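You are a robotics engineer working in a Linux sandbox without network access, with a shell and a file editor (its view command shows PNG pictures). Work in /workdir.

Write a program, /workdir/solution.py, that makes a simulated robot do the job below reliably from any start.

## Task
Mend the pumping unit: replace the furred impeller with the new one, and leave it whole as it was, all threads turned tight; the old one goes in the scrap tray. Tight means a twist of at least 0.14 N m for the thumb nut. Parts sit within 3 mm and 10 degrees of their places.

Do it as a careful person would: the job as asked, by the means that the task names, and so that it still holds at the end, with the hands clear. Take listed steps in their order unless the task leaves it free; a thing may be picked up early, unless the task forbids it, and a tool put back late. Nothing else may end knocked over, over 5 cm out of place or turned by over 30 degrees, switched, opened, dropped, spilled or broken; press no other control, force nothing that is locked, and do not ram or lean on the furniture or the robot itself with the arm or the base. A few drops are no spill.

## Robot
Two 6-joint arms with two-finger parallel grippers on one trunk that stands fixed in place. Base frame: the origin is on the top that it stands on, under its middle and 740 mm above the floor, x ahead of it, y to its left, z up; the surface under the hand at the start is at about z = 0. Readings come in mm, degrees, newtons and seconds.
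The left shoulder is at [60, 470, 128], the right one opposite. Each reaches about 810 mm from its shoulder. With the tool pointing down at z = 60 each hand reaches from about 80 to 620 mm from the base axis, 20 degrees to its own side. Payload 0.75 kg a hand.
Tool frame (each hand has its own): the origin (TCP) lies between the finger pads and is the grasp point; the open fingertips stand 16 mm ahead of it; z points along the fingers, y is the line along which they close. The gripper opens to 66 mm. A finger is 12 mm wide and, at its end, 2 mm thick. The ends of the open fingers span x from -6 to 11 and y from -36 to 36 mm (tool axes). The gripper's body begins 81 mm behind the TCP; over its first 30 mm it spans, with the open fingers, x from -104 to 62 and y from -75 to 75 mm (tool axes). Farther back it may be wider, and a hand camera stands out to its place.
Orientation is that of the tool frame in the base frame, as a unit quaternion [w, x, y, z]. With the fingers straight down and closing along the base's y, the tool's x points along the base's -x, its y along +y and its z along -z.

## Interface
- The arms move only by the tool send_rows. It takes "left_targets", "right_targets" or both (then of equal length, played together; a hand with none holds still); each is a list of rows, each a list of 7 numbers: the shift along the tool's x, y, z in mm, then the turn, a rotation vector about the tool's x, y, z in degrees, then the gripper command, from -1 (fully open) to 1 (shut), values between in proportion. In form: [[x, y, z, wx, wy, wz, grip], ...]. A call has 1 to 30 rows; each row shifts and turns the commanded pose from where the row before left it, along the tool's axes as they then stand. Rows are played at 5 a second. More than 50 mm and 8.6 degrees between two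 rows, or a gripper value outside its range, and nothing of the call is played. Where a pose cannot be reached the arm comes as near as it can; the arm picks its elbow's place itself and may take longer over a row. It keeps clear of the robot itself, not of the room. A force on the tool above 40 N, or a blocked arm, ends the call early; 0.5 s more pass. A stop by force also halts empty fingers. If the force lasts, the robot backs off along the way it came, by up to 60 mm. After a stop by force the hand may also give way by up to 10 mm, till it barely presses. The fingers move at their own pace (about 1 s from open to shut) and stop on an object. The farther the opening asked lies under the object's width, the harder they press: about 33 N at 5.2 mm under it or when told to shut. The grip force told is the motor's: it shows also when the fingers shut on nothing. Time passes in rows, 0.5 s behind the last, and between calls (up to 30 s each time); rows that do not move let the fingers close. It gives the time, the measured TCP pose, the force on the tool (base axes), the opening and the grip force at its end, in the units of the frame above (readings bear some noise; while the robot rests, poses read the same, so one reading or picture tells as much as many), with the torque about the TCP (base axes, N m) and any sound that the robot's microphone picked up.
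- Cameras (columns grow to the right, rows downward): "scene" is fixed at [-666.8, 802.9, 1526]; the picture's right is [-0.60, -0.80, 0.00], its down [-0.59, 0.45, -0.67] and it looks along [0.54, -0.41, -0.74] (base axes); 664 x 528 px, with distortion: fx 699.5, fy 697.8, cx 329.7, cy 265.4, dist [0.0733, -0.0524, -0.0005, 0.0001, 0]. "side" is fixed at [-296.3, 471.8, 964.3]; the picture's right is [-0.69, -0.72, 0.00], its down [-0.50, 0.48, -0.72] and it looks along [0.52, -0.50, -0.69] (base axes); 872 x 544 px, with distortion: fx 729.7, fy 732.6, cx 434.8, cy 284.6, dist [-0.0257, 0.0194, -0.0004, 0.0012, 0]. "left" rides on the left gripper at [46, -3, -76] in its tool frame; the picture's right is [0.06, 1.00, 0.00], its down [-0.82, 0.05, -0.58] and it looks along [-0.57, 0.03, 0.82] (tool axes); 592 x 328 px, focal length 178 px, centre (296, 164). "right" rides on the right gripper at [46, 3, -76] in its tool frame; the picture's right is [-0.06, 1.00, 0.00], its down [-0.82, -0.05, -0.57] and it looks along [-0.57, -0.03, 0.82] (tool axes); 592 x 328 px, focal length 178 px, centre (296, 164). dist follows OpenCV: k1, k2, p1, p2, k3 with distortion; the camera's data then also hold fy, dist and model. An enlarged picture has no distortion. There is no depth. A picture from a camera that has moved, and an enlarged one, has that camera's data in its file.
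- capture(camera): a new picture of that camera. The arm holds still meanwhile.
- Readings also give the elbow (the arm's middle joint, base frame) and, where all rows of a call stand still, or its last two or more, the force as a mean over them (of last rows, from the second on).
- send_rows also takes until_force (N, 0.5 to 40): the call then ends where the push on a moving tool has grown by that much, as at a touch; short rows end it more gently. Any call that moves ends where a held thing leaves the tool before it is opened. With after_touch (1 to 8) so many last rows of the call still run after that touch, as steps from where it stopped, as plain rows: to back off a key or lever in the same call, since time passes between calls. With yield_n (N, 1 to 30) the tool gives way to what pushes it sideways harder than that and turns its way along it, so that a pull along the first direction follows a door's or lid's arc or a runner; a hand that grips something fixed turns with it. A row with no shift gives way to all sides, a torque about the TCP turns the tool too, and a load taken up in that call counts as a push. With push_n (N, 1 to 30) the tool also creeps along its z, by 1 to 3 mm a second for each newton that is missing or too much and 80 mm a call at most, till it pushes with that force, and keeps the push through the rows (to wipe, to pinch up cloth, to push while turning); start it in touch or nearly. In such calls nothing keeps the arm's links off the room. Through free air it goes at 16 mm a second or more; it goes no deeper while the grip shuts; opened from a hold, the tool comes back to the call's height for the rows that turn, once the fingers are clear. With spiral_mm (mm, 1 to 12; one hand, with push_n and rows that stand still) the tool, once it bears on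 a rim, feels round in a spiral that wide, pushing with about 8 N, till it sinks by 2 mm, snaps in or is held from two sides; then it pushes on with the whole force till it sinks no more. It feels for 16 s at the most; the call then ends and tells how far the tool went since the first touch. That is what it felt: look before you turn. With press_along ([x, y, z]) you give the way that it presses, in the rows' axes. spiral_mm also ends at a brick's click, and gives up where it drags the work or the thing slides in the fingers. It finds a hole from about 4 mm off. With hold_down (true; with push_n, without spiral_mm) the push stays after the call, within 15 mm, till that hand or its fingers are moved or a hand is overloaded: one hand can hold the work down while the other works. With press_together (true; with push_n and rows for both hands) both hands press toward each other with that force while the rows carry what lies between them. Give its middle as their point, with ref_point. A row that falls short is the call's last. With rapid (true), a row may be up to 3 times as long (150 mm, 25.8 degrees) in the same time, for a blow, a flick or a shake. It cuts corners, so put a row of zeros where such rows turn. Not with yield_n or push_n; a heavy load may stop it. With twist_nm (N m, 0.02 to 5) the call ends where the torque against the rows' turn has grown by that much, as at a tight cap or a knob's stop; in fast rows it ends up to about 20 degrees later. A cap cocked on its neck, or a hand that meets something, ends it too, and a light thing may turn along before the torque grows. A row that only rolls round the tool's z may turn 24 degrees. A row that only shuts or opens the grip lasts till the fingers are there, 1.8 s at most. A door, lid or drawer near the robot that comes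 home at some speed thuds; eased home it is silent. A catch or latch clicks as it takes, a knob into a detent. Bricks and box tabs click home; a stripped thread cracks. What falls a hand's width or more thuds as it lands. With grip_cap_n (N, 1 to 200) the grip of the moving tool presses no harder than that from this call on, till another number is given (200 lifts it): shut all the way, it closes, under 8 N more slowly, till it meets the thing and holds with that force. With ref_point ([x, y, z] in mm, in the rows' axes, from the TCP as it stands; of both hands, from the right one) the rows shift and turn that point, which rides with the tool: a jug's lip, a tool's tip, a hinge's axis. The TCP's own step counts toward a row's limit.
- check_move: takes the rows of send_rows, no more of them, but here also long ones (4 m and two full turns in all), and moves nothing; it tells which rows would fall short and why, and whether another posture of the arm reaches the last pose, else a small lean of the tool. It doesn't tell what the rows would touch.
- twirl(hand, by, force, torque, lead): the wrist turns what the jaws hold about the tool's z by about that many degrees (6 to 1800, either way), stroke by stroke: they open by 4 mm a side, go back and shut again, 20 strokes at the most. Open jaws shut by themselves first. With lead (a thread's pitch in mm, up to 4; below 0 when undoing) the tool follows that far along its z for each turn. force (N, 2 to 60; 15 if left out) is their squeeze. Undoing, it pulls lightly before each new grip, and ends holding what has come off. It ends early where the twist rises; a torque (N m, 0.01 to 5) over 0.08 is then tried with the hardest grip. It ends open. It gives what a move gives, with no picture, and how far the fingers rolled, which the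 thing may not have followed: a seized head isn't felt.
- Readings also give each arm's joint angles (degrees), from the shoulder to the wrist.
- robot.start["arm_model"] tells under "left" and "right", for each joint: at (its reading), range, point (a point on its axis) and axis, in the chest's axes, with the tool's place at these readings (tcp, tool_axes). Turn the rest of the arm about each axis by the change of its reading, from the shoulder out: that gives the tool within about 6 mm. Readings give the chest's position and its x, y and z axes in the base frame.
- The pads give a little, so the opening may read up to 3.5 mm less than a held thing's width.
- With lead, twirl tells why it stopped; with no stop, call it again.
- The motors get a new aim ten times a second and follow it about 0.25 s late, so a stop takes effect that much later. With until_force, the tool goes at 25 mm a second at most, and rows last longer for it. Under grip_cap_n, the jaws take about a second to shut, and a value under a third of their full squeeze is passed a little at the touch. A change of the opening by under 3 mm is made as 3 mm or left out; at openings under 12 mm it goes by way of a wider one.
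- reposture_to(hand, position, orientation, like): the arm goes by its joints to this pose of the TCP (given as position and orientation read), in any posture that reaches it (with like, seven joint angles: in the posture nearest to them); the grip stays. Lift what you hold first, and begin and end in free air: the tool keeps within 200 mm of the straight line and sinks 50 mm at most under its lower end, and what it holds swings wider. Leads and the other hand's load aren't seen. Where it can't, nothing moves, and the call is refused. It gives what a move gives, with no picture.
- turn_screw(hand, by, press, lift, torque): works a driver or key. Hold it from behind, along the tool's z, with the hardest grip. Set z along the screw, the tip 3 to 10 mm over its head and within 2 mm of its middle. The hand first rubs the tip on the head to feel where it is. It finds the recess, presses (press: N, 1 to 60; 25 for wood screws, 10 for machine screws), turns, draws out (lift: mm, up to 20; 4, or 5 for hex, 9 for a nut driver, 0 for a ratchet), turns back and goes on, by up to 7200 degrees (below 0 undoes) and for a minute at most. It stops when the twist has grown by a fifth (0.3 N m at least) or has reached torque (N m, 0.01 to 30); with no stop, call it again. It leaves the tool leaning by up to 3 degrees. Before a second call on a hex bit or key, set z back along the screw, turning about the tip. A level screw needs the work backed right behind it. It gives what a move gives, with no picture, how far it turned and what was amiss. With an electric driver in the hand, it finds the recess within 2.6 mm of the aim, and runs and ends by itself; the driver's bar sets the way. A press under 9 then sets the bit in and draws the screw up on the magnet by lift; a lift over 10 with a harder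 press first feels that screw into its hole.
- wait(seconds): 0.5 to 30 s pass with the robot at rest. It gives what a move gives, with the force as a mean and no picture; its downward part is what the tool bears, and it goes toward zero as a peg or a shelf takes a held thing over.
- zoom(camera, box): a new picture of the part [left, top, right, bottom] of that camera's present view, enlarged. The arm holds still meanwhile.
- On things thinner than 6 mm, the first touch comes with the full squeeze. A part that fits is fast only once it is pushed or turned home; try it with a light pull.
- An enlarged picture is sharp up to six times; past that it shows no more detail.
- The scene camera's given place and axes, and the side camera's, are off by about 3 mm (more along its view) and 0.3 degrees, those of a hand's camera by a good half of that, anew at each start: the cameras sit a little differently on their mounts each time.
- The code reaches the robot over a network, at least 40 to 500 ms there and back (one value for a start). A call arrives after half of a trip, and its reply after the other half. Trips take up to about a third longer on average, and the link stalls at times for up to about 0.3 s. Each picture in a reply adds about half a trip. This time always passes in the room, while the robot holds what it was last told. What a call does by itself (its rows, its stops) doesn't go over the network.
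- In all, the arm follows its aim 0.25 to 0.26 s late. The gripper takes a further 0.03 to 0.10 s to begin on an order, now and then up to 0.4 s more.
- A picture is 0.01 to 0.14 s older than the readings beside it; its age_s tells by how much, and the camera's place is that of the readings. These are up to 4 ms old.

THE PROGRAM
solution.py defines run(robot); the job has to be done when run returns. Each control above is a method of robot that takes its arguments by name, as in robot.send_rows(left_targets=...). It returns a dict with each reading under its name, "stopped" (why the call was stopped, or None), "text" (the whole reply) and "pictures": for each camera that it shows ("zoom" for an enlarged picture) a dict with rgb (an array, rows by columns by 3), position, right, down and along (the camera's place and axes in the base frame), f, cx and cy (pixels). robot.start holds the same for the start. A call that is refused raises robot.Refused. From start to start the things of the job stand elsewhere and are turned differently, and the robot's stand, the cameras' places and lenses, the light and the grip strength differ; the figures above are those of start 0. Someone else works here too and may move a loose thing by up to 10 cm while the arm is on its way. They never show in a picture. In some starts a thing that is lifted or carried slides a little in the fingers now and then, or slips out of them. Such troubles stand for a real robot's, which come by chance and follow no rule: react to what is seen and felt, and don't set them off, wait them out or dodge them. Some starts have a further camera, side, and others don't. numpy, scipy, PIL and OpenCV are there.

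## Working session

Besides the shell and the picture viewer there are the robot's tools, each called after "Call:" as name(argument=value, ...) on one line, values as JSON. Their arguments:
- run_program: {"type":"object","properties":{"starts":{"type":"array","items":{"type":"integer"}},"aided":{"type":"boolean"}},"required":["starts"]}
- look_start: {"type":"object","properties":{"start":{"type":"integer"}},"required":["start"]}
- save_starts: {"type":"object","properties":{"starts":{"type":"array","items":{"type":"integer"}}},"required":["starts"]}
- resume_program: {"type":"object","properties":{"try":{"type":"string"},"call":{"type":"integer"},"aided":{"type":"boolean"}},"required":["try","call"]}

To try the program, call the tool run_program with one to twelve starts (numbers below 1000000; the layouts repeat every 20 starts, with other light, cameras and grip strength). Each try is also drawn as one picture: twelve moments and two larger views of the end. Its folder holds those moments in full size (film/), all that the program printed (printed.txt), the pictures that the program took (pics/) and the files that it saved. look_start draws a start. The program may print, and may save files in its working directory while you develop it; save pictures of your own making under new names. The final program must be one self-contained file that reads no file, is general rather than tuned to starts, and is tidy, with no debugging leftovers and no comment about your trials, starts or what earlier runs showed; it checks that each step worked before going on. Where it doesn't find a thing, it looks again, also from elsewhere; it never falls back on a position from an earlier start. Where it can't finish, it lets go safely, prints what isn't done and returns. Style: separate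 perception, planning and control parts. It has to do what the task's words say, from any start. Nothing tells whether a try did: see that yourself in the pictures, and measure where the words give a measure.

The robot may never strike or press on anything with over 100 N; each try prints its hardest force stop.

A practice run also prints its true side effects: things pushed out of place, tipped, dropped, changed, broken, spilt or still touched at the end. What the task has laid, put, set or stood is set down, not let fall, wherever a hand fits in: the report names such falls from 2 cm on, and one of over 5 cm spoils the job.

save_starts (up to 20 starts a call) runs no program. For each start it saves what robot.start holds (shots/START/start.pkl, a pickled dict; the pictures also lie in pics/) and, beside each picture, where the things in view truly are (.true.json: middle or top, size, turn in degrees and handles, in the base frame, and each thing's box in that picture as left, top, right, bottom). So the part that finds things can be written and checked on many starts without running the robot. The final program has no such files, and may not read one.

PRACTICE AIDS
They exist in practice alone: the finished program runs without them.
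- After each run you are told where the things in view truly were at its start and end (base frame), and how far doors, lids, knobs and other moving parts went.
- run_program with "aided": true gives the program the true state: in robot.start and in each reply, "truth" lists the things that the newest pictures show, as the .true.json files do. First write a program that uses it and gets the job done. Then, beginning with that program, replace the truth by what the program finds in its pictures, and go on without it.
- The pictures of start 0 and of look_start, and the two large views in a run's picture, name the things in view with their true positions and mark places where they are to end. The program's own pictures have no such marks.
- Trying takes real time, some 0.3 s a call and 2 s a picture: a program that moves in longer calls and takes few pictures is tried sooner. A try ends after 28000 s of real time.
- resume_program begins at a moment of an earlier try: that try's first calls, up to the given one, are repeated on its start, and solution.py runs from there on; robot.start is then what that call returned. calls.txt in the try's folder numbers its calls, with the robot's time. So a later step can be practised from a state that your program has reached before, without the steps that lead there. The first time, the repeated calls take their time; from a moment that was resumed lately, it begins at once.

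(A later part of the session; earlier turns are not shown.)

```bash
cd /workdir; cat dev/lib.py dev/arm0.py; cat dev/layouts.py; python3 dev/layouts.py
```

```text
import sys,pickle,glob,json,time
sys.path.insert(0,'/workdir/dev')
for _f in sorted(glob.glob('/workdir/src/*.py')): exec(compile(open(_f).read(),_f,'exec'))
from PIL import Image
np.set_printoptions(precision=2,suppress=True,linewidth=170)
def load(f): return pickle.load(open(f,'rb'))
campose=camera_pose
def toolpose(r,h): return make_pose(r[h+'_position'],Rotation.from_quat(np.roll(r[h+'_orientation'],-1)).as_matrix())
def sheet(ims,cols,width=1900,out='/workdir/pics/m.png'):
    ims=list(ims); h=max(i.shape[0] for i in ims); w=max(i.shape[1] for i in ims)
    ims=[np.pad(i,((0,h-i.shape[0]),(0,w-i.shape[1]),(0,0))) for i in ims]
    while len(ims)%cols: ims.append(np.zeros_like(ims[0]))
    W=np.vstack([np.hstack(ims[i:i+cols]) for i in range(0,len(ims),cols)])
    im=Image.fromarray(W)
    if W.shape[1]>width: im=im.resize((width,int(W.shape[0]*width/W.shape[1])),Image.LANCZOS)
    im.save(out)
def overlay(view,pose,model,reach=1.,scale=1,gain=None,match=True,text=''):
    im=view.raw.astype(np.float32); g=gain or 170/np.percentile(im,80)
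    im=np.clip(im*g,0,255).astype(np.uint8); im[view.blocked>0]=(im[view.blocked>0]*.6+[0,0,60]).astype(np.uint8)
    im=cv2.resize(im,None,fx=scale,fy=scale,interpolation=cv2.INTER_CUBIC)
    if model is not None:
        e=model(transform(inverse(pose),view.eye)) if callable(model) else model; px=view.project(transform(pose,e.points))
        pl,n,c=match_edges(view,pose,e,reach)
        f=lambda p:tuple(int(x) for x in np.clip(((p+.5)*scale-.5)*16,-1e6,1e6))
        tol=np.maximum(1.2,.3*view.focal[0]/np.linalg.norm(transform(pose,e.points)-view.eye,axis=1))
        for p,q,cc,t in zip(px,pl,c,tol):
            if not np.isfinite(cc): continue
            ok=cc>.03
            cv2.circle(im,f(p),20,(255,255,0) if ok and np.linalg.norm(p-q)<t else (255,0,255),-1,cv2.LINE_AA,4)
    if text: cv2.putText(im,text,(4,16),0,.5,(0,0,0),3); cv2.putText(im,text,(4,16),0,.5,(0,255,255),1)
    return im
def mount(h):
    s=1 if h=='left' else -1
    return make_pose([46.5,-2.75*s,-75.45],Rotation.from_matrix([[0.06*s,-0.8168,-0.5738],[0.9982,0.0491*s,0.0343*s],[0,-0.5748,0.8183]]).as_matrix())
def block_fingers(v,op,tool):
    for s in (1,-1): v.block(transform(tool,finger_bulk(op,s)),.015)
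def fit_mount(pic,h,op):
    v=View(pic,mount(h))
    f=fit_model(v,partial(finger_edges,op),np.eye(4),[3,3,3,.01,.01,.01],[8,5,3,1.5,1])
    return inverse(f.pose)@mount(h)
def truth0(n):
    T={}
    for f in glob.glob(f'/workdir/shots/{n%20}/**/*.true.json',recursive=True):
        for t in json.load(open(f))['things']: T[t['name']]=t
    return T
def bundle(items,model,G,free,reach=2.,iters=3,slack=(30,30,30,10,10,10),pivot=0,prior=3.):
    """items: list of [view,pose,model]; refines G[free] and the poses in place"""
    for it in range(iters):
        H=np.eye(len(free))/prior**2; g=np.zeros(len(free)); keep=[]; tot=[]
        for item in items:
            v,pose=item[:2]; mdl=item[2] if len(item)>2 else model
            sl=item[3] if len(item)>3 else slack
            eye=transform(inverse(pose),v.eye); e=mdl(eye,G)
            pl,n,c=match_edges(v,pose,e,reach); ok=np.nan_to_num(c)>.04
            if ok.sum()<10: keep.append(None); continue
            res=lambda P,pts:np.sum((v.project(transform(P,pts))-pl)*n,1)[ok]
            r=res(pose,e.points); w=1/(1+(r/(.35*reach+.4))**2)**2; tot+=list(r)
            at=lambda x,pose=pose:nudged(pose,x,pivot)
            Jp=np.array([res(at(s),e.points)-r for s in np.eye(6)*1e-3]).T/1e-3
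            Jg=[]
            for k in free:
                e2=mdl(eye,{**G,k:G[k]+1e-6})
                Jg.append((res(pose,e2.points)-r)/1e-6 if len(e2)==len(e) else 0*r)
            Jg=np.array(Jg).T.reshape(len(r),len(free))
            A=Jp.T@(Jp*w[:,None])+np.diag(np.array(sl,float)**-2); B=Jp.T@(Jg*w[:,None]); a=Jp.T@(w*r)
            Ai=np.linalg.inv(A)
            H+=Jg.T@(Jg*w[:,None])-B.T@Ai@B; g+=Jg.T@(w*r)-B.T@Ai@a; keep.append((Ai,B,a,at))
        dG=-np.linalg.solve(H,g) if free else np.zeros(0)
        for k,x in zip(free,dG): G[k]+=x
        for item,kp in zip(items,keep):
            if kp: Ai,B,a,at=kp; item[1]=at(-Ai@(a+B@dG))
    sd=np.sqrt(np.diag(np.linalg.inv(H)))*.5 if free else []
    print('med|r| %.2f n %d'%(np.median(np.abs(tot)),len(tot)),' '.join(f'{k}={G[k]:.2f}±{s:.2f}' for k,s in zip(free,sd)))
class Arm:
    SLACK = np.array([0.1, 0.75, 0.36, 0.1, 0.12, 0.1])
    GIVE = np.array([0, 0.58, 0.32, 0, 0.54, 0])
    TORQUE_BIAS = np.array([0, -0.35, -0.15, 0, 0, 0])

    def __init__(self, robot, side, start):
        self.robot, self.side = robot, side
        chest = make_pose(start["chest position"], Rotation.from_matrix(np.array(start["chest axes"]).T).as_matrix())
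        self.kin = Kinematics(start["arm_model"][side], chest)
        self.grip = -1.0
        self.read(start)
        self.aim = self.joints.copy()
    def read(self, reply):
        get = lambda name: np.array(reply[f"{self.side}_{name}"], float)
        self.reply = reply
        read = make_pose(get("position"), Rotation.from_quat(np.roll(get("orientation"), -1)).as_matrix())
        self.readpose = read
        self.joints = self.kin.solve(read, get("joint angles")[Kinematics.JOINTS])
        self.force = get("mean force" if f"{self.side}_mean force" in reply else "contact_force")
        self.torque = get("ft_torque")
        self.opening = float(get("opening"))
    def joint_torques(self):
        J = self.kin.jacobian(self.joints)
        moment = self.torque - np.cross(self.readpose[:3, 2] * 0.2, self.force)
        return -(np.degrees(J[:3].T @ self.force) / 1000 + J[3:].T @ moment) - self.TORQUE_BIAS
    def play(self, path, hold=4, **options):
        rows = []; last = self.kin.forward(self.aim)
        for joints in path:
            pose = self.kin.forward(joints); step = inverse(last) @ pose
            rows.append([*step[:3, 3].tolist(), *rotation_vector(step).tolist(), self.grip]); last = pose
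        rows += [[0, 0, 0, 0, 0, 0, self.grip]] * hold
        n = -(-len(rows) // 30); 
        for part in np.array_split(np.array(rows), n):
            self.read(self.robot.send_rows(**{f"{self.side}_targets": part.tolist()}, **options))
        if len(path): self.aim = np.array(path[-1])
    def sync(self):
        lead = np.where(self.GIVE > 0, self.GIVE * self.joint_torques(), np.clip(self.aim - self.joints, -self.SLACK, self.SLACK))
        self.aim = self.joints + lead
    def go(self, goal, step=30):
        start = self.kin.forward(self.joints); goal = self.kin.within_reach(goal)
        end = self.kin.solve(goal, self.joints); end[5] = wrap(end[5])
        d = goal[:3, 3] - start[:3, 3]; tilt = np.degrees(np.cross(start[:3, 2], goal[:3, 2]))
        n = int(max(2, np.ceil(max(np.linalg.norm(d) / step, (np.abs(end - self.joints)[[0, 5]].sum() + np.linalg.norm(tilt)) / 6.5))))
        lead = self.aim - self.joints; q = self.joints; path = []
        for s in np.arange(1, n + 1) / n:
            q1 = self.kin.solve(self.kin.within_reach(turned(shifted(start, d * s), tilt * s)), q) if s < 1 else end.copy()
            q1[5] = self.joints[5] + (end[5] - self.joints[5]) * s
            lead = np.clip(lead + (q1 - q) * 4, -self.SLACK, self.SLACK); q = q1; path.append(q + lead)
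        self.play(path); self.sync()
        return difference(self.kin.forward(self.joints), goal)
exec(open('/workdir/dev/lib.py').read())
for n in range(20):
    T={}
    for f in glob.glob(f'/workdir/shots/{n}/**/*.true.json',recursive=True):
        j=json.load(open(f)); 
        for t in (j if isinstance(j,list) else j.get('things',j.get('truth'))): T[t['name']]=t
    st=load(f'/workdir/shots/{n}/start.pkl')
    g=lambda k:(T[k]['centre'][:2],T[k]['yaw']) if k in T else None
    print(n,'pump',g('strainer')[0],'imp',g('new impeller'),'tray',g('scrap tray'),'leaf',g('leaflet'),'side' in st['pictures'],np.round(st['left_position']),np.round(st['right_position']))
0 pump [250.0, 0.0] imp ([332.0, -177.0], -7.0) tray ([282.0, -312.0], -79.0) leaf ([431.0, 332.0], -85.0) True [300. 470. 326.] [ 238. -345.  387.]
1 pump [250.0, 100.0] imp ([271.0, 243.0], -50.0) tray None leaf ([495.0, 480.0], -75.0) True [281. 216. 330.] [ 301. -470.  326.]
2 pump [200.0, 50.0] imp ([94.0, -108.0], -62.0) tray ([264.0, -276.0], -60.0) leaf ([516.0, 339.0], -97.0) True [300. 470. 357.] [ 242. -342.  360.]
3 pump [200.0, 100.0] imp ([136.0, -87.0], 81.0) tray ([318.0, -160.0], -65.0) leaf ([446.0, 476.0], -101.0) True [300. 470. 326.] [ 292. -201.  330.]
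4 pump [200.0, 100.0] imp ([258.0, -75.0], -55.0) tray ([281.0, -236.0], -83.0) leaf ([404.0, 398.0], -88.0) True [300. 471. 326.] [ 278. -220.  330.]
5 pump [150.0, 50.0] imp ([286.0, 6.0], 38.0) tray ([69.0, -218.0], -76.0) leaf ([453.0, 352.0], -97.0) True [300. 470. 326.] [ 329. -338.  330.]
6 pump [300.0, 100.0] imp ([183.0, 89.0], 50.0) tray ([313.0, -129.0], -92.0) leaf None True [262. 124. 329.] [ 265. -118.  328.]
7 pump [300.0, 50.0] imp ([155.0, 48.0], 123.0) tray ([375.0, -221.0], -110.0) leaf ([487.0, 462.0], -84.0) True [300. 470. 327.] [ 293. -200.  329.]
8 pump [200.0, 0.0] imp ([118.0, -172.0], -97.0) tray ([233.0, -327.0], -73.0) leaf ([416.0, 348.0], -82.0) True [300. 470. 328.] [ 289. -394.  331.]
9 pump [300.0, 100.0] imp ([187.0, -16.0], -19.0) tray ([322.0, -190.0], -61.0) leaf ([489.0, 454.0], -95.0) True [301. 470. 327.] [ 305. -181.  329.]
10 pump [200.0, 100.0] imp ([283.0, -71.0], -70.0) tray ([99.0, -193.0], -63.0) leaf ([524.0, 327.0], -99.0) True [300. 470. 326.] [ 285. -211.  330.]
11 pump [200.0, 100.0] imp ([153.0, -71.0], -135.0) tray ([205.0, -198.0], -87.0) leaf ([461.0, 378.0], -90.0) True [300. 470. 327.] [ 314. -276.  330.]
12 pump [150.0, 0.0] imp ([140.0, -221.0], -125.0) tray ([289.0, -251.0], -94.0) leaf ([424.0, 301.0], -89.0) True [300. 470. 326.] [ 328. -464.  353.]
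13 pump [250.0, -50.0] imp ([345.0, -74.0], 129.0) tray ([164.0, -258.0], -121.0) leaf None True [300. 471. 326.] [ 323. -360.  330.]
14 pump [250.0, 0.0] imp ([81.0, -151.0], -93.0) tray ([328.0, -334.0], -100.0) leaf None True [300. 471. 326.] [ 274. -316.  372.]
15 pump [300.0, 100.0] imp ([143.0, -32.0], -115.0) tray ([225.0, -186.0], -121.0) leaf ([506.0, 315.0], -81.0) True [279.  83. 328.] [ 285. -210.  330.]
16 pump [150.0, 50.0] imp ([216.0, -93.0], -138.0) tray ([79.0, -266.0], -78.0) leaf ([456.0, 231.0], -101.0) True [300. 470. 326.] [ 289. -303.  330.]
17 pump [300.0, 50.0] imp ([236.0, -114.0], -34.0) tray ([392.0, -151.0], -111.0) leaf ([493.0, 420.0], -105.0) True [300. 470. 326.] [ 316. -275.  330.]
18 pump [250.0, 0.0] imp ([212.0, -176.0], -13.0) tray ([304.0, -290.0], -96.0) leaf ([439.0, 155.0], -89.0) True [301. 470. 327.] [ 283. -309.  330.]
19 pump [200.0, 100.0] imp ([267.0, -39.0], 128.0) tray ([301.0, -166.0], -88.0) leaf None True [276.  89. 328.] [ 309. -174.  329.]
```

```bash
cd /workdir; cat dev/base.py; for i in 15 16 17 18 19 20 21 22 23; do echo "--- e$i"; cat dev/e$i.py; done; cat solution.py | tail -40; cat dev/t0.py
```

```text
import numpy as np, cv2, pickle, time
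from PIL import Image
from scipy.spatial.transform import Rotation as Rot
np.set_printoptions(precision=2, suppress=True, linewidth=160)
def pose(r,h):
    q=r[h+'_orientation']
    return np.array(r[h+'_position'],float), Rot.from_quat([q[1],q[2],q[3],q[0]]).as_matrix()
def down(yaw):
    return Rot.from_euler('z',yaw,degrees=True).as_matrix()@np.diag([-1.,1,-1])
def rv(R): return Rot.from_matrix(R).as_rotvec(degrees=True)
def rm(v): return Rot.from_rotvec(v,degrees=True).as_matrix()
def rows_to(p0,R0,p1,R1,grip,step=30,astep=8):
    w=rv(R0.T@R1); n=int(max(1,np.ceil(np.linalg.norm(p1-p0)/step),np.ceil(np.linalg.norm(w)/astep)))
    rows=[];R=R0
    for i in range(n):
        rows.append([*map(float,R.T@(p1-p0)/n),*map(float,w/n),grip]); R=R@rm(w/n)
    return rows
class A:
    def __init__(s,robot,h):
        s.robot=robot;s.h=h;s.r=robot.start;s.grip=-1; s.log=[]
    @property
    def p(s): return pose(s.r,s.h)[0]
    @property
    def R(s): return pose(s.r,s.h)[1]
    def send(s,rows,**k):
        for i in range(0,len(rows),30):
            s.r=s.robot.send_rows(**{s.h+'_targets':rows[i:i+30]},**k)
        return s.r
    def show(s,tag=''):
        r=s.r;h=s.h
        print(tag,'t',r['t'],'p',s.p,'rot',rv(s.R@down(0).T),'F',r[h+'_contact_force'],'T',r[h+'_ft_torque'],'open',r[h+'_opening'],r[h+'_finger_force'],r['stopped'] or '')
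    def go(s,p,R,n=2,step=30,**k):
        p=np.array(p,float)
        for i in range(n):
            s.send(rows_to(s.p,s.R,p,R,s.grip,step),**k); s.show('go')
    def jaw(s,g,**k):
        s.grip=g; s.send([[0,0,0,0,0,0,g]],**k); s.show('jaw')
    def pic(s,name,cam=None,box=None):
        cam=cam or s.h
        r=s.robot.capture(camera=cam) if box is None else s.robot.zoom(camera=cam,box=box)
        p=r['pictures'][cam if box is None else 'zoom']
        Image.fromarray(p['rgb']).save(name+'.png')
        pickle.dump(dict(pic=p,state={k:v for k,v in s.r.items() if k!='pictures'},truth=r.get('truth')),open(name+'.pkl','wb'))
        return r
def truth(r,name):
    for t in r['truth']:
        if t['name']==name: return t
def project(cam,P):
    d=(np.asarray(P,float)-cam['position'])@np.array([cam['right'],cam['down'],cam['along']]).T
    x,y=d[...,0]/d[...,2],d[...,1]/d[...,2]
    if 'dist' in cam:
        k1,k2,p1,p2,k3=cam['dist']; r2=x*x+y*y; g=1+k1*r2+k2*r2**2+k3*r2**3
        x,y=x*g+2*p1*x*y+p2*(r2+2*x*x), y*g+p1*(r2+2*y*y)+2*p2*x*y
    return np.stack([cam['f']*x+cam['cx'],cam.get('fy',cam['f'])*y+cam['cy']],-1)
def boxaround(cam,P,half):
    u=project(cam,P); s=cam['f']*half/((np.array(P)-cam['position'])@cam['along'])
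    H,W=cam['rgb'].shape[:2]
    return [int(max(0,u[0]-s)),int(max(0,u[1]-s)),int(min(W,u[0]+s)),int(min(H,u[1]+s))]
J=[0,1,3,4,5,6]
class Kin:
    def __init__(s,m,chest):
        s.at=np.array(m['at'])[J]; s.pt=np.array(m['point'])[J]+chest; s.ax=np.array(m['axis'])[J]; s.ax/=np.linalg.norm(s.ax,axis=1)[:,None]
        s.tcp=np.array(m['tcp'])+chest; s.R0=Rot.from_matrix(np.array(m['tool_axes']).T).as_matrix()
    def fk(s,q):
        R=np.eye(3);t=np.zeros(3);A=[];P=[]
        for i in range(6):
            A.append(R@s.ax[i]);P.append(R@s.pt[i]+t)
            Q=rm(s.ax[i]*(q[i]-s.at[i])); t=t+R@(s.pt[i]-Q@s.pt[i]); R=R@Q
        p=R@s.tcp+t;A=np.array(A);P=np.array(P)
        return p,R@s.R0,np.vstack([np.cross(A,p-P).T*np.pi/180,A.T])
    def ik(s,p,R,q):
        q=np.array(q,float)
        for i in range(12):
            p1,R1,Jm=s.fk(q); q+=np.linalg.solve(Jm,np.r_[p-p1,rv(R@R1.T)])
        return q

COMPL=np.array([1.0,.58,.36,1.8,.8,4.]); BIAS=np.array([0,-.35,-.15,0,0,0]); DEAD=np.array([.15,.75,.42,.15,.18,.1])
class B(A):
    def __init__(s,robot,h):
        A.__init__(s,robot,h)
        am=robot.start.get('arm_model') or pickle.load(open('/workdir/shots/9/start.pkl','rb'))['arm_model']
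        s.K=Kin(am[h],np.array([0,0,128.]))
        if h+'_position' not in s.r: s.r=robot.wait(seconds=.5)
    def tau(s):
        r=s.r;h=s.h
        q=np.array(r[h+'_joint angles'])[J]; p,R,Jm=s.K.fk(q)
        F=np.array(r.get(h+'_mean force',r[h+'_contact_force'])); M=np.array(r[h+'_ft_torque'])
        return -(Jm[:3].T@F*180/np.pi/1000+Jm[3:].T@(M-np.cross(R[:,2]*0.2,F)))-BIAS
    def rows(s,p,R,step=30,gain=1.):
        p0,R0=s.p,s.R; p=np.array(p,float)
        q=s.K.ik(p0,R0,np.array(s.r[s.h+'_joint angles'])[J])
        lead=COMPL*s.tau(); w=rv(R0.T@R)
        n=int(max(1,np.ceil(np.linalg.norm(p-p0)/step),np.ceil(np.linalg.norm(w)/6)))
        pa,Ra,_=s.K.fk(q+lead); out=[]
        for i in range(1,n+1):
            q1=s.K.ik(p0+(p-p0)*i/n,R0@rm(w*i/n),q)
            if n==1: lead=gain*DEAD*np.clip((q1-q)/.06,-1,1)
            else: lead=np.clip(lead+(q1-q)*15,-DEAD,DEAD)
            q=q1; pb,Rb,_=s.K.fk(q+lead)
            out.append([*map(float,Ra.T@(pb-pa)),*map(float,rv(Ra.T@Rb)),s.grip]); pa,Ra=pb,Rb
        return out
    def go(s,p,R,tol=None,step=30,n=8,**k):
        for i in range(n if tol else 1):
            s.send(s.rows(p,R,step),**k)
            e=s.p-p
            if tol and np.hypot(*e[:2])<tol and abs(e[2])<2*tol: break
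        s.show(f'go[{i+1}] e {e}')
class C(B):
    def __init__(s,robot,h):
        B.__init__(s,robot,h); s.resync()
    def q(s): return s.K.ik(s.p,s.R,np.array(s.r[s.h+'_joint angles'])[J])
    def resync(s): s.lead=COMPL*s.tau()*[0,1,1,0,.5,0]
    def go(s,p,R,tol=None,step=30,n=8,quiet=False,**k):
        p=np.array(p,float)
        for it in range(n if tol else 1):
            p0,R0=s.p,s.R; q=s.q(); w=rv(R0.T@R); lead=s.lead.copy()
            N=int(max(1,np.ceil(np.linalg.norm(p-p0)/step),np.ceil(np.linalg.norm(w)/6)))
            pa,Ra,_=s.K.fk(q+lead); out=[]
            for i in range(1,N+1):
                q1=s.K.ik(p0+(p-p0)*i/N,R0@rm(w*i/N),q)
                if it==0: lead=np.clip(lead+(q1-q)*6,-DEAD,DEAD)
                else:
                    d=q1-q
                    big=np.abs(d)>[.04,.15,.1,.12,.08,.2]
                    lead=np.where(big,np.sign(d)*DEAD*.7,lead*.6); q1=q+d*big*.8
                q=q1; pb,Rb,_=s.K.fk(q+lead)
                out.append([*map(float,Ra.T@(pb-pa)),*map(float,rv(Ra.T@Rb)),s.grip]); pa,Ra=pb,Rb
            s.send(out,**k)
            s.lead=np.clip(q+lead-s.q(),-DEAD,DEAD)
            if s.r['stopped'] or k: s.resync()
            e=s.p-p
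            if not quiet: print('   e',e,rv(s.R@R.T))
            if tol and np.hypot(*e[:2])<tol and abs(e[2])<2*tol: break
        s.show(f'go[{it+1}] e {e}')
COMPL=np.array([0,.58,.32,0,.54,0]); DEAD=np.array([.1,.75,.36,.1,.12,.1])
class D(B):
    def __init__(s,robot,h):
        B.__init__(s,robot,h); s.lead=COMPL*s.tau()
        s.grip=1 if s.r[h+'_finger_force']>3 else 1-2*s.r[h+'_opening']/66
        s.grip=float(np.clip(s.grip,-1,1))
    def q(s): return s.K.ik(s.p,s.R,np.array(s.r[s.h+'_joint angles'])[J])
    def play(s,qs,hold=4,**k):
        pa,Ra,_=s.K.fk(s.q()+s.lead); out=[]
        for q in qs:
            pb,Rb,_=s.K.fk(q); out.append([*map(float,Ra.T@(pb-pa)),*map(float,rv(Ra.T@Rb)),s.grip]); pa,Ra=pb,Rb
        s.send(out+[[0,0,0,0,0,0,s.grip]]*hold,**k)
        s.lead=np.where(COMPL>0,COMPL*s.tau(),np.clip(qs[-1]-s.q(),-DEAD,DEAD))
    def sync(s): s.lead=COMPL*s.tau()
    def go(s,p,R,step=30,**k):
        p=np.array(p,float);p0,R0=s.p,s.R; q=s.q(); w=rv(R0.T@R); lead=s.lead.copy()
        N=int(max(2,np.ceil(np.linalg.norm(p-p0)/step),np.ceil(np.linalg.norm(w)/6))); qs=[]
        for i in range(1,N+1):
            q1=s.K.ik(p0+(p-p0)*i/N,R0@rm(w*i/N),q)
            lead=np.clip(lead+(q1-q)*4,-DEAD,DEAD); q=q1; qs.append(q+lead)
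        s.play(qs,**k); s.show(f'go e {s.p-p} {rv(s.R@R.T)}')
    def trim(s,p,tol=.4,n=8):
        es=[]
        for it in range(n):
            e=np.array(p[:2])-s.p[:2]; es.append(e)
            if np.hypot(*e)<tol: break
            q=s.q(); Jm=s.K.fk(q)[2]; d=np.zeros(6); d[[0,4]]=np.linalg.solve(Jm[:2][:,[0,4]],e)
            lead=s.lead.copy()
            for j in (0,4): lead[j]=np.clip(lead[j]+d[j]*2,-DEAD[j],DEAD[j])
            s.play([q+lead+d*.8])
        s.show('trim '+' '.join(str(e) for e in es))
    def jaw(s,g,**k):
        s.grip=g; s.send([[0,0,0,0,0,0,g]],**k); s.send([[0,0,0,0,0,0,g]]*3); s.show('jaw'); s.sync()
def tr(r):
    print('TRUTH','; '.join(f"{t['name']} {t['centre']} y{t['yaw']} t{t['tilt']}" for t in r['truth'] if t['name'] not in('scrap','leaflet','scrap tray')))
def brief(r):
    return ' | '.join(l for l in r['text'].split('\n') if not l.startswith(('right_','left_','chest','t:')))
def roll(a,deg,step=24,**k):
    n=int(np.ceil(abs(deg)/step)); a.send([[0,0,0,0,0,deg/n,a.grip]]*n,**k)
def nutz(r):
    t=truth(r,'thumb nut'); return t and (t['centre'],t['yaw'],t['tilt'],t['foot_top_z'])
TF=np.array([.2,1.4,.8,.2,.25,.1]); CL=np.array([1.3,.33,.17,.7,.54,0])
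def leadof(t):
    c=np.clip(t,-TF,TF); return COMPL*c+CL*(t-c)
class E(D):
    def sync(s): s.lead=leadof(s.tau())
    def play(s,qs,hold=4,**k):
        D.play(s,qs,hold,**k); s.lead=np.where(COMPL>0,leadof(s.tau()),s.lead)
--- e15
def run(robot):
    a=D(robot,'left')
    for f in (10,15,20,25,30):
        a.send([[0,0,0,0,0,0,1]]*10,push_n=f); a.show(f'push{f}'); t=truth(a.r,'new impeller'); print('   ',brief(a.r),t['centre'],t['yaw'],t['tilt'])
    tr(a.pic('h1',box=[206,40,386,200]))
--- e16
def run(robot):
    a=D(robot,'left')
    C=rm([-.8,0,.7]); X,Y=300.8,98.7
    for i in range(3):
        a.send([[0,0,-2,0,0,0,1]]+[[0,0,0,0,0,0,1]]*3); a.show('relax')
    a.jaw(.1); tr(a.r)
    a.go([X,Y,200],C@down(0),step=5); tr(a.pic('i0',box=[226,60,366,180]))
    a.go([X,Y,250],C@down(0)); R=C@down(0)
    a.go([120,200,250],R); a.go([120,200,50],R); a.trim([120.8,201.2]); tr(a.pic('i1',box=[236,70,356,170]))
    a.go([120.8,201.2,18.5],R,step=4); a.trim([120.8,201.2]); a.pic('i2',box=[236,90,356,190])
    a.jaw(1,grip_cap_n=25); a.go([120,200,60],R,step=10); a.go([120,200,250],R); a.go([X,Y,250],R)
    a.go([X,Y,200],R); a.trim([X,Y]); tr(a.pic('i3',box=[216,60,376,190]))
    a.pic('i3s','scene',box=[290,235,350,300])
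--- e17
def run(robot):
    a=D(robot,'left')
    C=rm([-.8,0,.7]); X,Y=304.2,99; R=C@down(0)
    a.go([X,Y,193],R,step=2); print(nutz(a.r))
    a.send([[0,0,0,0,0,0,1]]*8,push_n=4); a.show('push'); print(nutz(a.r))
    a.send([[0,0,0,0,0,0,1]]*8,push_n=6); a.show('push'); print(nutz(a.r))
    a.pic('j0s','scene',box=[290,235,350,300])
    a.jaw(0); print(nutz(a.r))
    q6=lambda: a.r['left_joint angles'][6]
    roll(a,q6()-160); a.show('back'); a.sync()
    a.go([299.8,98.7,184.5],a.R); a.trim([299.8,98.7],tol=.6,n=3); print(nutz(a.pic('j1',box=[236,100,356,190])))
    for i in range(10):
        a.jaw(1,grip_cap_n=25)
        n=int(np.ceil((q6()+160)/24))
        a.send([[0,0,0,0,0,(q6()+160)/n,1]]*n+[[0,0,0,0,0,0,1]]*2,push_n=3,twist_nm=.12); a.show('turn'); print(q6(),brief(a.r),nutz(a.r))
        if q6()>-140: break
        a.sync(); z=a.p[2]
        a.grip=0.0; a.send([[0,0,0,0,0,0,a.grip]])
        roll(a,q6()-160); a.sync()
    a.pic('j2',box=[236,100,356,190]); a.pic('j2s','scene',box=[290,235,350,300])
--- e18
def run(robot):
    a=E(robot,'left'); a.sync()
    C=rm([-.8,0,.7]); X,Y=299.8,98.7
    q6=lambda: a.r['left_joint angles'][6]
    def Rnow(): 
        M=C.T@a.R; return C@down(np.degrees(np.arctan2(-M[0,1],M[1,1])))
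    for i in range(10):
        a.go([X,Y,max(180.5,184.5-.7*i)],Rnow()); a.trim([X,Y],tol=.7,n=2)
        a.jaw(1,grip_cap_n=25)
        n=int(np.ceil((q6()+160)/24))
        a.send([[0,0,(1.5 if i==0 else .7)/n,0,0,(q6()+160)/n,1]]*n+[[0,0,0,0,0,0,1]]*2,twist_nm=.1); a.show('turn'); print(q6(),nutz(a.r))
        if q6()>-140: break
        a.grip=0.0; a.send([[0,0,0,0,0,0,a.grip]])
        roll(a,q6()-160); a.sync()
    for i in range(14):
        a.send([[0,0,0,0,0,2,1]]+[[0,0,0,0,0,0,1]]*2); print(q6(),a.r['left_ft_torque'],a.tau()[5],nutz(a.r),truth(a.r,'new impeller')['yaw'],brief(a.r)[60:])
        if a.r['left_ft_torque'][2]>.3: break
    a.pic('j2',box=[236,100,356,190]); a.pic('j2s','scene',box=[290,235,350,300])
--- e19
def run(robot):
    a=E(robot,'left'); a.sync()
    q6=lambda: a.r['left_joint angles'][6]
    a.send([[0,0,.04,0,0,18,1]]*10+[[0,0,0,0,0,0,1]]*2); a.show('turn')
    for i in range(26):
        a.send([[0,0,0,0,0,3,1]]+[[0,0,0,0,0,0,1]]*2); print(q6(),a.p,a.r['left_ft_torque'],a.r['left_opening'],a.r['left_finger_force'],nutz(a.r)[1],truth(a.r,'new impeller')['yaw'],brief(a.r)[64:])
        if a.r['stopped']: break
--- e20
def run(robot):
    a=E(robot,'left'); a.sync()
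    C=rm([-.8,0,.7]); X,Y=300.5,98.7; R=C@down(0)
    a.jaw(0); a.go([X,Y,200],a.R,step=5); a.go([X,Y,250],R); a.jaw(-1)
    a.go([192,223,250],R); a.go([192,223,80],R); a.pic('k0',box=[216,40,376,170])
    a.go([192,223,26],R,step=8); a.trim([192.5,223.3],tol=.7,n=3); a.jaw(1,grip_cap_n=25)
    a.go([192,223,250],R); a.go([X,Y,250],R); a.go([X,Y,200],R); a.trim([X,Y],tol=.7,n=3); tr(a.pic('k1',box=[196,20,396,190]))
    t=truth(a.r,'inlet cover'); x,y=a.p[:2]+[300,100]-np.array(t['centre'][:2])
    a.go([x,y,191],R,step=3); a.trim([x,y],tol=.7,n=3); a.pic('k1s','scene',box=[290,235,350,300])
    for f in (4,10,20):
        a.send([[0,0,0,0,0,0,1]]*8,push_n=f); a.show('push'); print(truth(a.r,'inlet cover'))
    a.sync(); a.go(a.p,R); a.jaw(-1); a.go([X,Y,250],R); tr(a.pic('k2',box=[196,20,396,190]))
    a.go([300,258,250],R); a.go([300,258,130],R); a.pic('k3',box=[216,30,376,170])
    a.go([300,258,72],R,step=8); a.trim([300.5,258.3],tol=.7,n=3); a.jaw(1,grip_cap_n=25)
    a.go([300,258,290],R); a.go([X,Y,290],R); a.go([X,Y,262],R); a.trim([X,Y],tol=.7,n=3); tr(a.pic('k4',box=[196,20,396,190]))
    t=truth(a.r,'strainer'); x,y=a.p[:2]+[300,100]-np.array(t['centre'][:2])
    a.go([x,y,250],R,step=3); a.trim([x,y],tol=.7,n=3); a.pic('k4s','scene',box=[270,215,370,320])
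    a.go([x,y,215],R,step=3); print(truth(a.r,'strainer'))
    for f in (4,10,20):
        a.send([[0,0,0,0,0,0,1]]*8,push_n=f); a.show('push'); print(truth(a.r,'strainer'))
    a.sync(); a.go(a.p,R); a.jaw(-1); a.go([X,Y,290],R); tr(a.pic('k5',box=[196,20,396,190]))
--- e21
def run(robot):
    a=E(robot,'left'); a.sync(); a.show('0')
    a.r=robot.wait(seconds=1); a.show('wait'); print(a.r['text'])
    a.send([[0,0,0,0,0,0,1]]*4); a.show('still')
    a.send([[0,0,0,0,0,0,1]]*4); a.show('still')
    a.jaw(.1); a.show('open')
    a.go([300,98.7,200],a.R,step=5); a.go([300,98.7,260],a.R)
    print(robot.check_move(left_targets=[[0,0,0,0,0,0,0]])['text'])
    print(robot.check_move(left_targets=[[-400,0,0,0,0,0,0]])['text'])
    R=down(0); q=Rot.from_matrix(R).as_quat()
    for p in ([300,100,260],[300,100,250],[300,100,260],[302,100,260],[302,102,260],[250,150,260],[300,100,260],[300,100,260]):
        a.r=robot.reposture_to(hand='left',position=p,orientation=[q[3],q[0],q[1],q[2]]); a.show(f'rep {a.p-p}')
    print(a.r['text'])
--- e22
def run(robot):
    a=E(robot,'right'); a.sync()
    cam=robot.start['pictures']['scene']; print(cam['position'])
    P=np.array([300,-200,200.])
    d=cam['position']-P; az=np.degrees(np.arctan2(d[1],d[0]))
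    for k,y in enumerate((az-180,az-90,az+90-360,az-135)):
        y=(y+180)%360-180
        a.go(P,down(y)); print(y)
        a.pic(f'gr{k}','scene',boxaround(cam,P+[0,0,100],170))
        a.pic(f'gs{k}','side',boxaround(robot.start['pictures']['side'],P+[0,0,100],170))
--- e23
import pickle
np.set_printoptions(precision=1,suppress=True)
def run(robot):
    st=robot.start
    P=np.array([t for t in st['truth'] if t['name']=='strainer'][0]['centre'])*[1,1,0]
    side='left' if P[1]>10 else 'right'; s=1 if side=='left' else -1
    o=Arm(robot,'left' if s<0 else 'right',st); o.go(pointing_down([270,-s*440,330]))
    a=Arm(robot,side,st); log=[]; cam0=st['pictures'][side]
    sh=a.kin.shoulder*[1,1,0]; u=(P-sh)/np.linalg.norm(P-sh); v=np.cross(UP,u); y0=np.degrees(np.arctan2(u[1],u[0]))
    views=[(-40,0,290,0),(0,0,250,0),(0,0,250,90),(0,0,250,150),(0,0,250,-90),(0,0,250,-150),(0,0,235,0),(0,0,255,0),(-100,0,270,0),(-140,0,330,0),(-80,70,260,-30),(-80,-70,260,30),(-170,0,240,0),(0,0,250,0)]
    for r,t,z,y in views:
        e=a.go(pointing_down(P+u*r+v*t+UP*z,y0+y)); print(e)
        C=a.readpose@make_pose([46,-3*s,-76],np.array([[.06*s,1,0],[-.82,.05*s,-.58],[-.57,.03*s,.82]]).T)
        pts=np.array([[x,y,20] for x in(-65,65) for y in (-95,95)]+[[x,y,190] for x in(-43,43) for y in (-43,43)])+P
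        d=transform(inverse(C),pts); px=d[:,:2]/d[:,2:]*178+[296,164]
        box=np.clip(np.r_[px.min(0)-16,px.max(0)+16],0,[592,328,592,328])
        rr=robot.zoom(camera=side,box=[int(b) for b in box])
        log.append(dict(pic=rr['pictures']['zoom'],pose=a.readpose,joints=a.joints,tau=a.joint_torques(),opening=a.opening,truth=rr['truth']))
    pickle.dump(dict(log=log,side=side,P=P,start={k:v for k,v in st.items()}),open('survey.pkl','wb'))
            rows.append([*step[:3, 3].tolist(), *rotation_vector(step).tolist(), self.grip]); last = pose
        rows += [[0, 0, 0, 0, 0, 0, self.grip]] * hold
        n = -(-len(rows) // 30); 
        for part in np.array_split(np.array(rows), n):
            self.read(self.robot.send_rows(**{f"{self.side}_targets": part.tolist()}, **options))
        if len(path): self.aim = np.array(path[-1])
    def sync(self):
        lead = np.where(self.GIVE > 0, self.GIVE * self.joint_torques(), np.clip(self.aim - self.joints, -self.SLACK, self.SLACK))
        self.aim = self.joints + lead
    def go(self, goal, step=30):
        start = self.kin.forward(self.joints); goal = self.kin.within_reach(goal)
        end = self.kin.solve(goal, self.joints); end[5] = wrap(end[5])
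        d = goal[:3, 3] - start[:3, 3]; tilt = np.degrees(np.cross(start[:3, 2], goal[:3, 2]))
        n = int(max(2, np.ceil(max(np.linalg.norm(d) / step, (np.abs(end - self.joints)[[0, 5]].sum() + np.linalg.norm(tilt)) / 6.5))))
        lead = self.aim - self.joints; q = self.joints; path = []
        for s in np.arange(1, n + 1) / n:
            q1 = self.kin.solve(self.kin.within_reach(turned(shifted(start, d * s), tilt * s)), q) if s < 1 else end.copy()
            q1[5] = self.joints[5] + (end[5] - self.joints[5]) * s
            lead = np.clip(lead + (q1 - q) * 4, -self.SLACK, self.SLACK); q = q1; path.append(q + lead)
        self.play(path); self.sync()
        return difference(self.kin.forward(self.joints), goal)
import pickle
np.set_printoptions(precision=1,suppress=True)
def run(robot):
    st=robot.start
    P=np.array([t for t in st['truth'] if t['name']=='strainer'][0]['centre'])*[1,1,0]
    side='left' if P[1]>10 else 'right'; s=1 if side=='left' else -1
    o=Arm(robot,'left' if s<0 else 'right',st); o.go(pointing_down([270,-s*440,330]))
    a=Arm(robot,side,st); log=[]; cam0=st['pictures'][side]
    sh=a.kin.shoulder*[1,1,0]; u=(P-sh)/np.linalg.norm(P-sh); v=np.cross(UP,u); y0=np.degrees(np.arctan2(u[1],u[0]))
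    views=[(-40,0,290,0),(0,0,250,0),(0,0,250,90),(0,0,250,150),(0,0,250,-90),(0,0,250,-150),(0,0,235,0),(0,0,255,0),(-100,0,270,0),(-140,0,330,0),(-80,70,260,-30),(-80,-70,260,30),(-170,0,240,0),(0,0,250,0)]
    for r,t,z,y in views:
        e=a.go(pointing_down(P+u*r+v*t+UP*z,y0+y)); print(e)
        C=a.readpose@make_pose([46,-3*s,-76],np.array([[.06*s,1,0],[-.82,.05*s,-.58],[-.57,.03*s,.82]]).T)
        pts=np.array([[x,y,20] for x in(-65,65) for y in (-95,95)]+[[x,y,190] for x in(-43,43) for y in (-43,43)])+P
        d=transform(inverse(C),pts); px=d[:,:2]/d[:,2:]*178+[296,164]
        box=np.clip(np.r_[px.min(0)-16,px.max(0)+16],0,[592,328,592,328])
        rr=robot.zoom(camera=side,box=[int(b) for b in box])
        log.append(dict(pic=rr['pictures']['zoom'],pose=a.readpose,joints=a.joints,tau=a.joint_torques(),opening=a.opening,truth=rr['truth']))
    pickle.dump(dict(log=log,side=side,P=P,start={k:v for k,v in st.items()}),open('survey.pkl','wb'))
exec(open('/workdir/dev/lib.py').read())
fs=[f for r in sys.argv[2:] for f in sorted(glob.glob(f'/workdir/runs/{r}.pkl'))]
ims=[]
for f in fs:
    d=load(f)
    if 'pic' not in d: continue
    im=cv2.resize(d['pic']['rgb'],(592,int(592*d['pic']['rgb'].shape[0]/d['pic']['rgb'].shape[1])))[:400].copy(); cv2.putText(im,f.split('/')[-2][:3]+' '+f.split('/')[-1][:-4],(5,20),0,.6,(255,255,0),2); ims.append(im)
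sheet(ims,int(sys.argv[1]))
```

View /workdir/start0/pics/000_side.png

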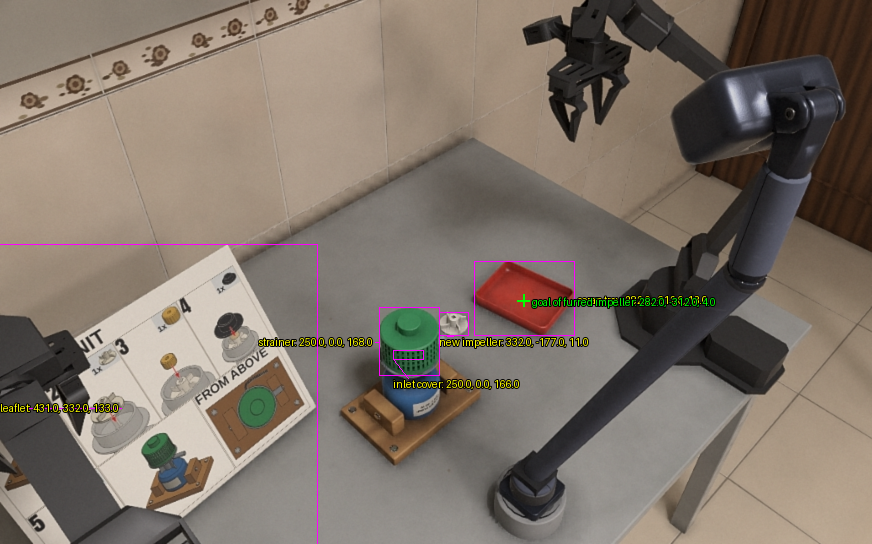

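```bash
cd /workdir; for i in 5 6 7 8 9 10 11 12 13 14; do echo "--- e$i"; cat dev/e$i.py; done; ls runs; cat dev/t8.py
```

```text
--- e5
def run(robot):
    a=A(robot,'left')
    a.go([250,150,280],down(0),n=1)
    Z=[[0,0,0,0,0,0,-1]]
    for d,n in [(5,1),(5,4),(0.5,1),(0.1,1)]:
        for i in range(4):
            a.send([[0,0,d,0,0,0,-1]]*n); a.show(f'+{d}x{n}')
            a.send([[0,0,-d,0,0,0,-1]]*n); a.show(f'-{d}x{n}')
    for i in range(12):
        a.send([[0,0,1,0,0,0,-1]]); a.show('+1')
    for i in range(4):
        a.send([[0,0,3,0,0,0,-1],[0,0,-3,0,0,0,-1]]); a.show('+-3')
    for i in range(3):
        a.send(Z*10); a.show('0')
--- e6
def run(robot):
    a=C(robot,'left')
    R=rm([-.8,0,.7])@down(0)
    rng=np.random.default_rng(0)
    for i in range(6):
        p=np.array([297,97.2,260])+rng.uniform(-1,1,3)*30
        a.go(p,R,tol=0.01,n=6)
--- e7
def run(robot):
    a=C(robot,'left')
    a.go([280,130,280],down(0),quiet=True)
    Z=[[0,0,0,0,0,0,-1]]
    qc=a.q(); q0=a.q(); log=[]
    def st(d):
        nonlocal qc
        pa,Ra,_=a.K.fk(qc); qc=qc+d; pb,Rb,_=a.K.fk(qc)
        a.send([[*map(float,Ra.T@(pb-pa)),*map(float,rv(Ra.T@Rb)),-1]]+Z*12)
        log.append(np.r_[qc-q0,a.q()-q0,a.tau(),a.r['t']])
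    e=np.eye(6)
    st(-a.lead)
    for i in range(10): st(e[0]*0)
    for i in range(16): st(e[0]*.005*(-1)**i)
    for i in range(16): st(e[0]*.3*(-1)**i)
    for k in range(2):
        for i in range(14): st(e[1]*.2)
        for i in range(14): st(-e[1]*.2)
    for k in range(2):
        for i in range(10): st(e[2]*.15)
        for i in range(10): st(-e[2]*.15)
    np.save('log.npy',log)
--- e8
def run(robot):
    a=D(robot,'left')
    R=rm([-.8,0,.7])@down(0); X,Y=297,97.2
    a.go([X,Y,215],R); a.go([X,Y,180],R,step=5); a.trim([X,Y])
    a.pic('c0')
    a.jaw(1,grip_cap_n=20)
    a.go([X,Y,200],R,step=3)
    a.go([X,Y,230],R,step=10)
    tr(a.pic('c1'));a.pic('c1s','scene',box=[270,200,380,310])
    a.go([X,Y,260],R)
    a.go([190,230,260],R)
    a.go([190,230,50],R)
    a.go([190,230,15],R,step=2,until_force=6)
    a.jaw(-1)
    a.go([190,230,80],R); tr(a.pic('c2'))
    a.go([190,230,260],R);a.go([X,Y,260],R)
    a.go([X,Y,215],R); a.trim([X,Y])
    a.pic('c3z',box=[216,50,376,170])
    r=a.pic('c3s','scene',box=[270,230,370,330]);tr(r)
--- e9
def run(robot):
    a=D(robot,'left')
    R=rm([-.8,0,.7])@down(0); X,Y=297,98
    a.jaw(-.1)
    a.go([X,Y,180],R,step=5); a.trim([X,Y])
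    tr(a.pic('d0',box=[236,100,356,190]))
    for i in range(8):
        a.r=robot.twirl(hand='left',by=-360,lead=-1,force=20); a.show('tw'); print(brief(a.r))
        tr(a.pic(f'd{i+1}',box=[236,100,356,190]))
        if a.r['left_finger_force']>3: break
    a.pic('ds','scene',box=[270,230,370,330])
--- e10
def run(robot):
    a=D(robot,'left')
    X,Y=297,98
    q6=lambda: a.r['left_joint angles'][6]
    roll(a,q6()+160); a.show('back'); print(q6())
    a.jaw(1,grip_cap_n=25)
    for i in range(8):
        roll(a,-1); a.show('r')
    for i in range(14):
        roll(a,q6()-160); a.show('turn'); a.sync()
        p=a.p; R=a.R
        if i>=5:
            a.go(p+[0,0,2.5],R,step=1)
            print(i,'pull',a.p-p,nutz(a.pic(f'e{i}',box=[236,100,356,190])))
            if a.p[2]-p[2]>1.8: break
            a.go(p,R,step=1)
        a.grip=0.0; a.send([[0,0,0,0,0,0,a.grip]])
        roll(a,q6()+160); a.show('back'); a.sync()
        a.go([a.p[0],a.p[1],180.3+(i+1)*.71],a.R)
        a.jaw(1)
    a.go(a.p+[0,0,10],a.R,step=1);print(nutz(a.pic('ee',box=[236,100,356,190])))
    a.pic('ds','scene',box=[270,230,370,330])
--- e11
def run(robot):
    a=D(robot,'left')
    X,Y=297,98.5
    R=rm([-.8,0,.7])@down(0)
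    a.go([X,Y,250],a.R); a.go([X,Y,250],R)
    a.pic('f0',box=[236,100,356,190])
    a.go([120,200,250],R); a.go([120,200,40],R); a.go([120,200,8],R,step=2,until_force=6)
    a.jaw(-.1); a.go([120,200,60],R); tr(a.pic('f1',box=[236,60,356,150]))
    a.go([120,200,250],R); a.go([X,Y,250],R); a.go([X,Y,200],R); a.trim([X,Y])
    a.pic('f2',box=[226,70,366,180]); a.pic('f2s','scene',box=[290,245,350,300])
    a.go([X,Y,168],R,step=4); a.trim([X,Y]); a.pic('f3',box=[226,90,366,200])
    a.jaw(1,grip_cap_n=20)
    for i in range(5):
        a.go(a.p+[0,0,4],a.R,step=1); tr(robot.zoom(camera='left',box=[226,90,366,200]))
    a.go([X,Y,210],R,step=5)
    a.pic('f4',box=[226,50,366,190])
    a.go([X,Y,250],R); a.go([200,-40,250],R)
    a.pic('f5s','scene',box=[290,245,350,300])
--- e12
def run(robot):
    a=D(robot,'left')
    X,Y=299.5,98.8
    R=rm([-.8,0,.7])@down(37)
    a.jaw(.24)
    a.go([X,Y,190],R); a.trim([X,Y])
    a.go([X,Y,171],R,step=3); a.trim([X,Y])
    a.jaw(1,grip_cap_n=200)
    z0=a.p[2]; p0=a.p; qc=a.q()+a.lead; log=[]
    C2=np.array([1.3,.25,.22,.7,1.2,5])
    for i in range(40):
        q=a.q(); Jm=a.K.fk(q)[2]
        w=Jm[2]*180/np.pi/1000
        d=a.K.ik(np.r_[p0[:2],a.p[2]],R,q)-q
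        up=np.linalg.solve(Jm,[0,0,1,0,0,0])
        mv=min(2,a.p[2]-zl) if i else 0; zl=a.p[2]
        step=w*C2*1.5+d*.6+up*mv
        a.lead=qc-q; qc=qc+step
        a.play([qc]); t=truth(a.r,'furred impeller')
        log.append(np.r_[qc,a.q(),a.tau()])
        print(a.p,rv(a.R@R.T),a.r['left_mean force'],a.r['left_opening'],a.r['stopped'],t['centre'][2],t['yaw'],t['tilt'])
        if a.p[2]>z0+35 or a.r['stopped']: break
    np.save('log.npy',log)
    a.sync()
    a.go([X,Y,230],R,step=10)
    tr(a.pic('f4',box=[226,50,366,190]))
    a.go([X,Y,250],R); a.go([200,200,250],R)
    a.pic('f5s','scene',box=[290,245,350,300])
--- e13
def run(robot):
    a=D(robot,'left')
    C=rm([-.8,0,.7])
    a.go([130,110,250],C@down(0)); a.go([130,110,50],C@down(0)); a.go([130,110,15],C@down(0),step=2,until_force=6)
    a.jaw(-.1); a.go([130,110,90],C@down(0)); tr(a.pic('g0',box=[226,40,366,150]))
    R=C@down(-19)
    a.go([130,60,120],R);a.go([187,-16,120],R); tr(a.pic('g1')); a.pic('g1z',box=[236,40,356,130])
    a.go([187,-17,60],R); a.trim([187,-17]); a.pic('g2z',box=[226,50,366,170])
    a.go([187,-17,29],R,step=4); a.trim([187,-17]); a.pic('g3z',box=[226,80,366,200])
    a.jaw(1,grip_cap_n=200); tr(a.pic('g4z',box=[226,80,366,200]))
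    a.go([187,-17,60],R,step=5); a.go([187,-17,230],R); tr(a.pic('g5z',box=[226,80,366,200]))
    X,Y=299.7,98.7; R=C@down(0)
    a.go([X,Y,230],R); a.go([X,Y,208],R,step=5); a.trim([X,Y]); tr(a.pic('g6z',box=[206,40,386,200]))
    a.pic('g6s','scene',box=[290,235,350,300])
--- e14
def run(robot):
    a=D(robot,'left')
    C=rm([-.8,0,.7])
    X,Y=301.2,98.7; R=C@down(-1)
    a.go([X,Y,198],R,step=3); a.trim([X,Y]); tr(a.pic('h0',box=[206,40,386,200]))
    for z in [192,186,180,175,170,166,162,158]:
        a.go([X,Y,z],R,step=2); t=truth(a.r,'new impeller'); print('   ',a.r['left_mean force'],t['centre'],t['yaw'],t['tilt'])
        if a.r['left_mean force'][2]>25: break
    tr(a.pic('h1',box=[206,40,386,200]))
    a.pic('h1s','scene',box=[290,235,350,300])
002_start9
003_start9
004_start0
004_start1
004_start11
004_start2
004_start6
004_start9
005_start9
006_start0
006_start13
007_start0
008_start9
009_start9
010_start9
011_start9
012_start9
013_start9
014_start9
015_start9
016_start9
017_start9
018_start9
019_start9
020_start9
021_start9
022_start9
023_start9
024_start9
025_start9
026_start9
027_start9
028_start13
029_start20
029_start21
029_start22
029_start25
029_start26
029_start28
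029_start32
029_start33
029_start35
029_start37
exec(open('/workdir/dev/lib.py').read())
S,C,N,O,W,T=make_things(); ims=[]
for n in range(20):
    st=load(f'/workdir/shots/{n}/start.pkl'); tr=truth0(n); out=[]; views=[]
    for c in ('scene','side','left','right'):
        v=View(st['pictures'][c])
        if c in('left','right'): block_fingers(v,66,toolpose(st,c))
        else: views.append(v)
        t=time.time(); p=find_pump(v,S)
        out.append('-' if p is None else f"{np.round(p[:2,3]-tr['strainer']['centre'][:2])} {yaw_of(p):.1f}")
    o=[]
    for th,nm in ((W,'new impeller'),(T,'scrap tray')):
        for vs in (views[:1],views):
            f=likely_places(vs,th,table_places(th.radius/4).reshape(-1,3))
            o.append(np.round(f[0][:2]-(tr[nm]['centre'][:2] if nm in tr else 0)) if f else None)
    print(n,out,*o,round(time.time()-t,1))
    if n<6: ims.append(overlay(v,None,None))
sheet(ims,3)
```

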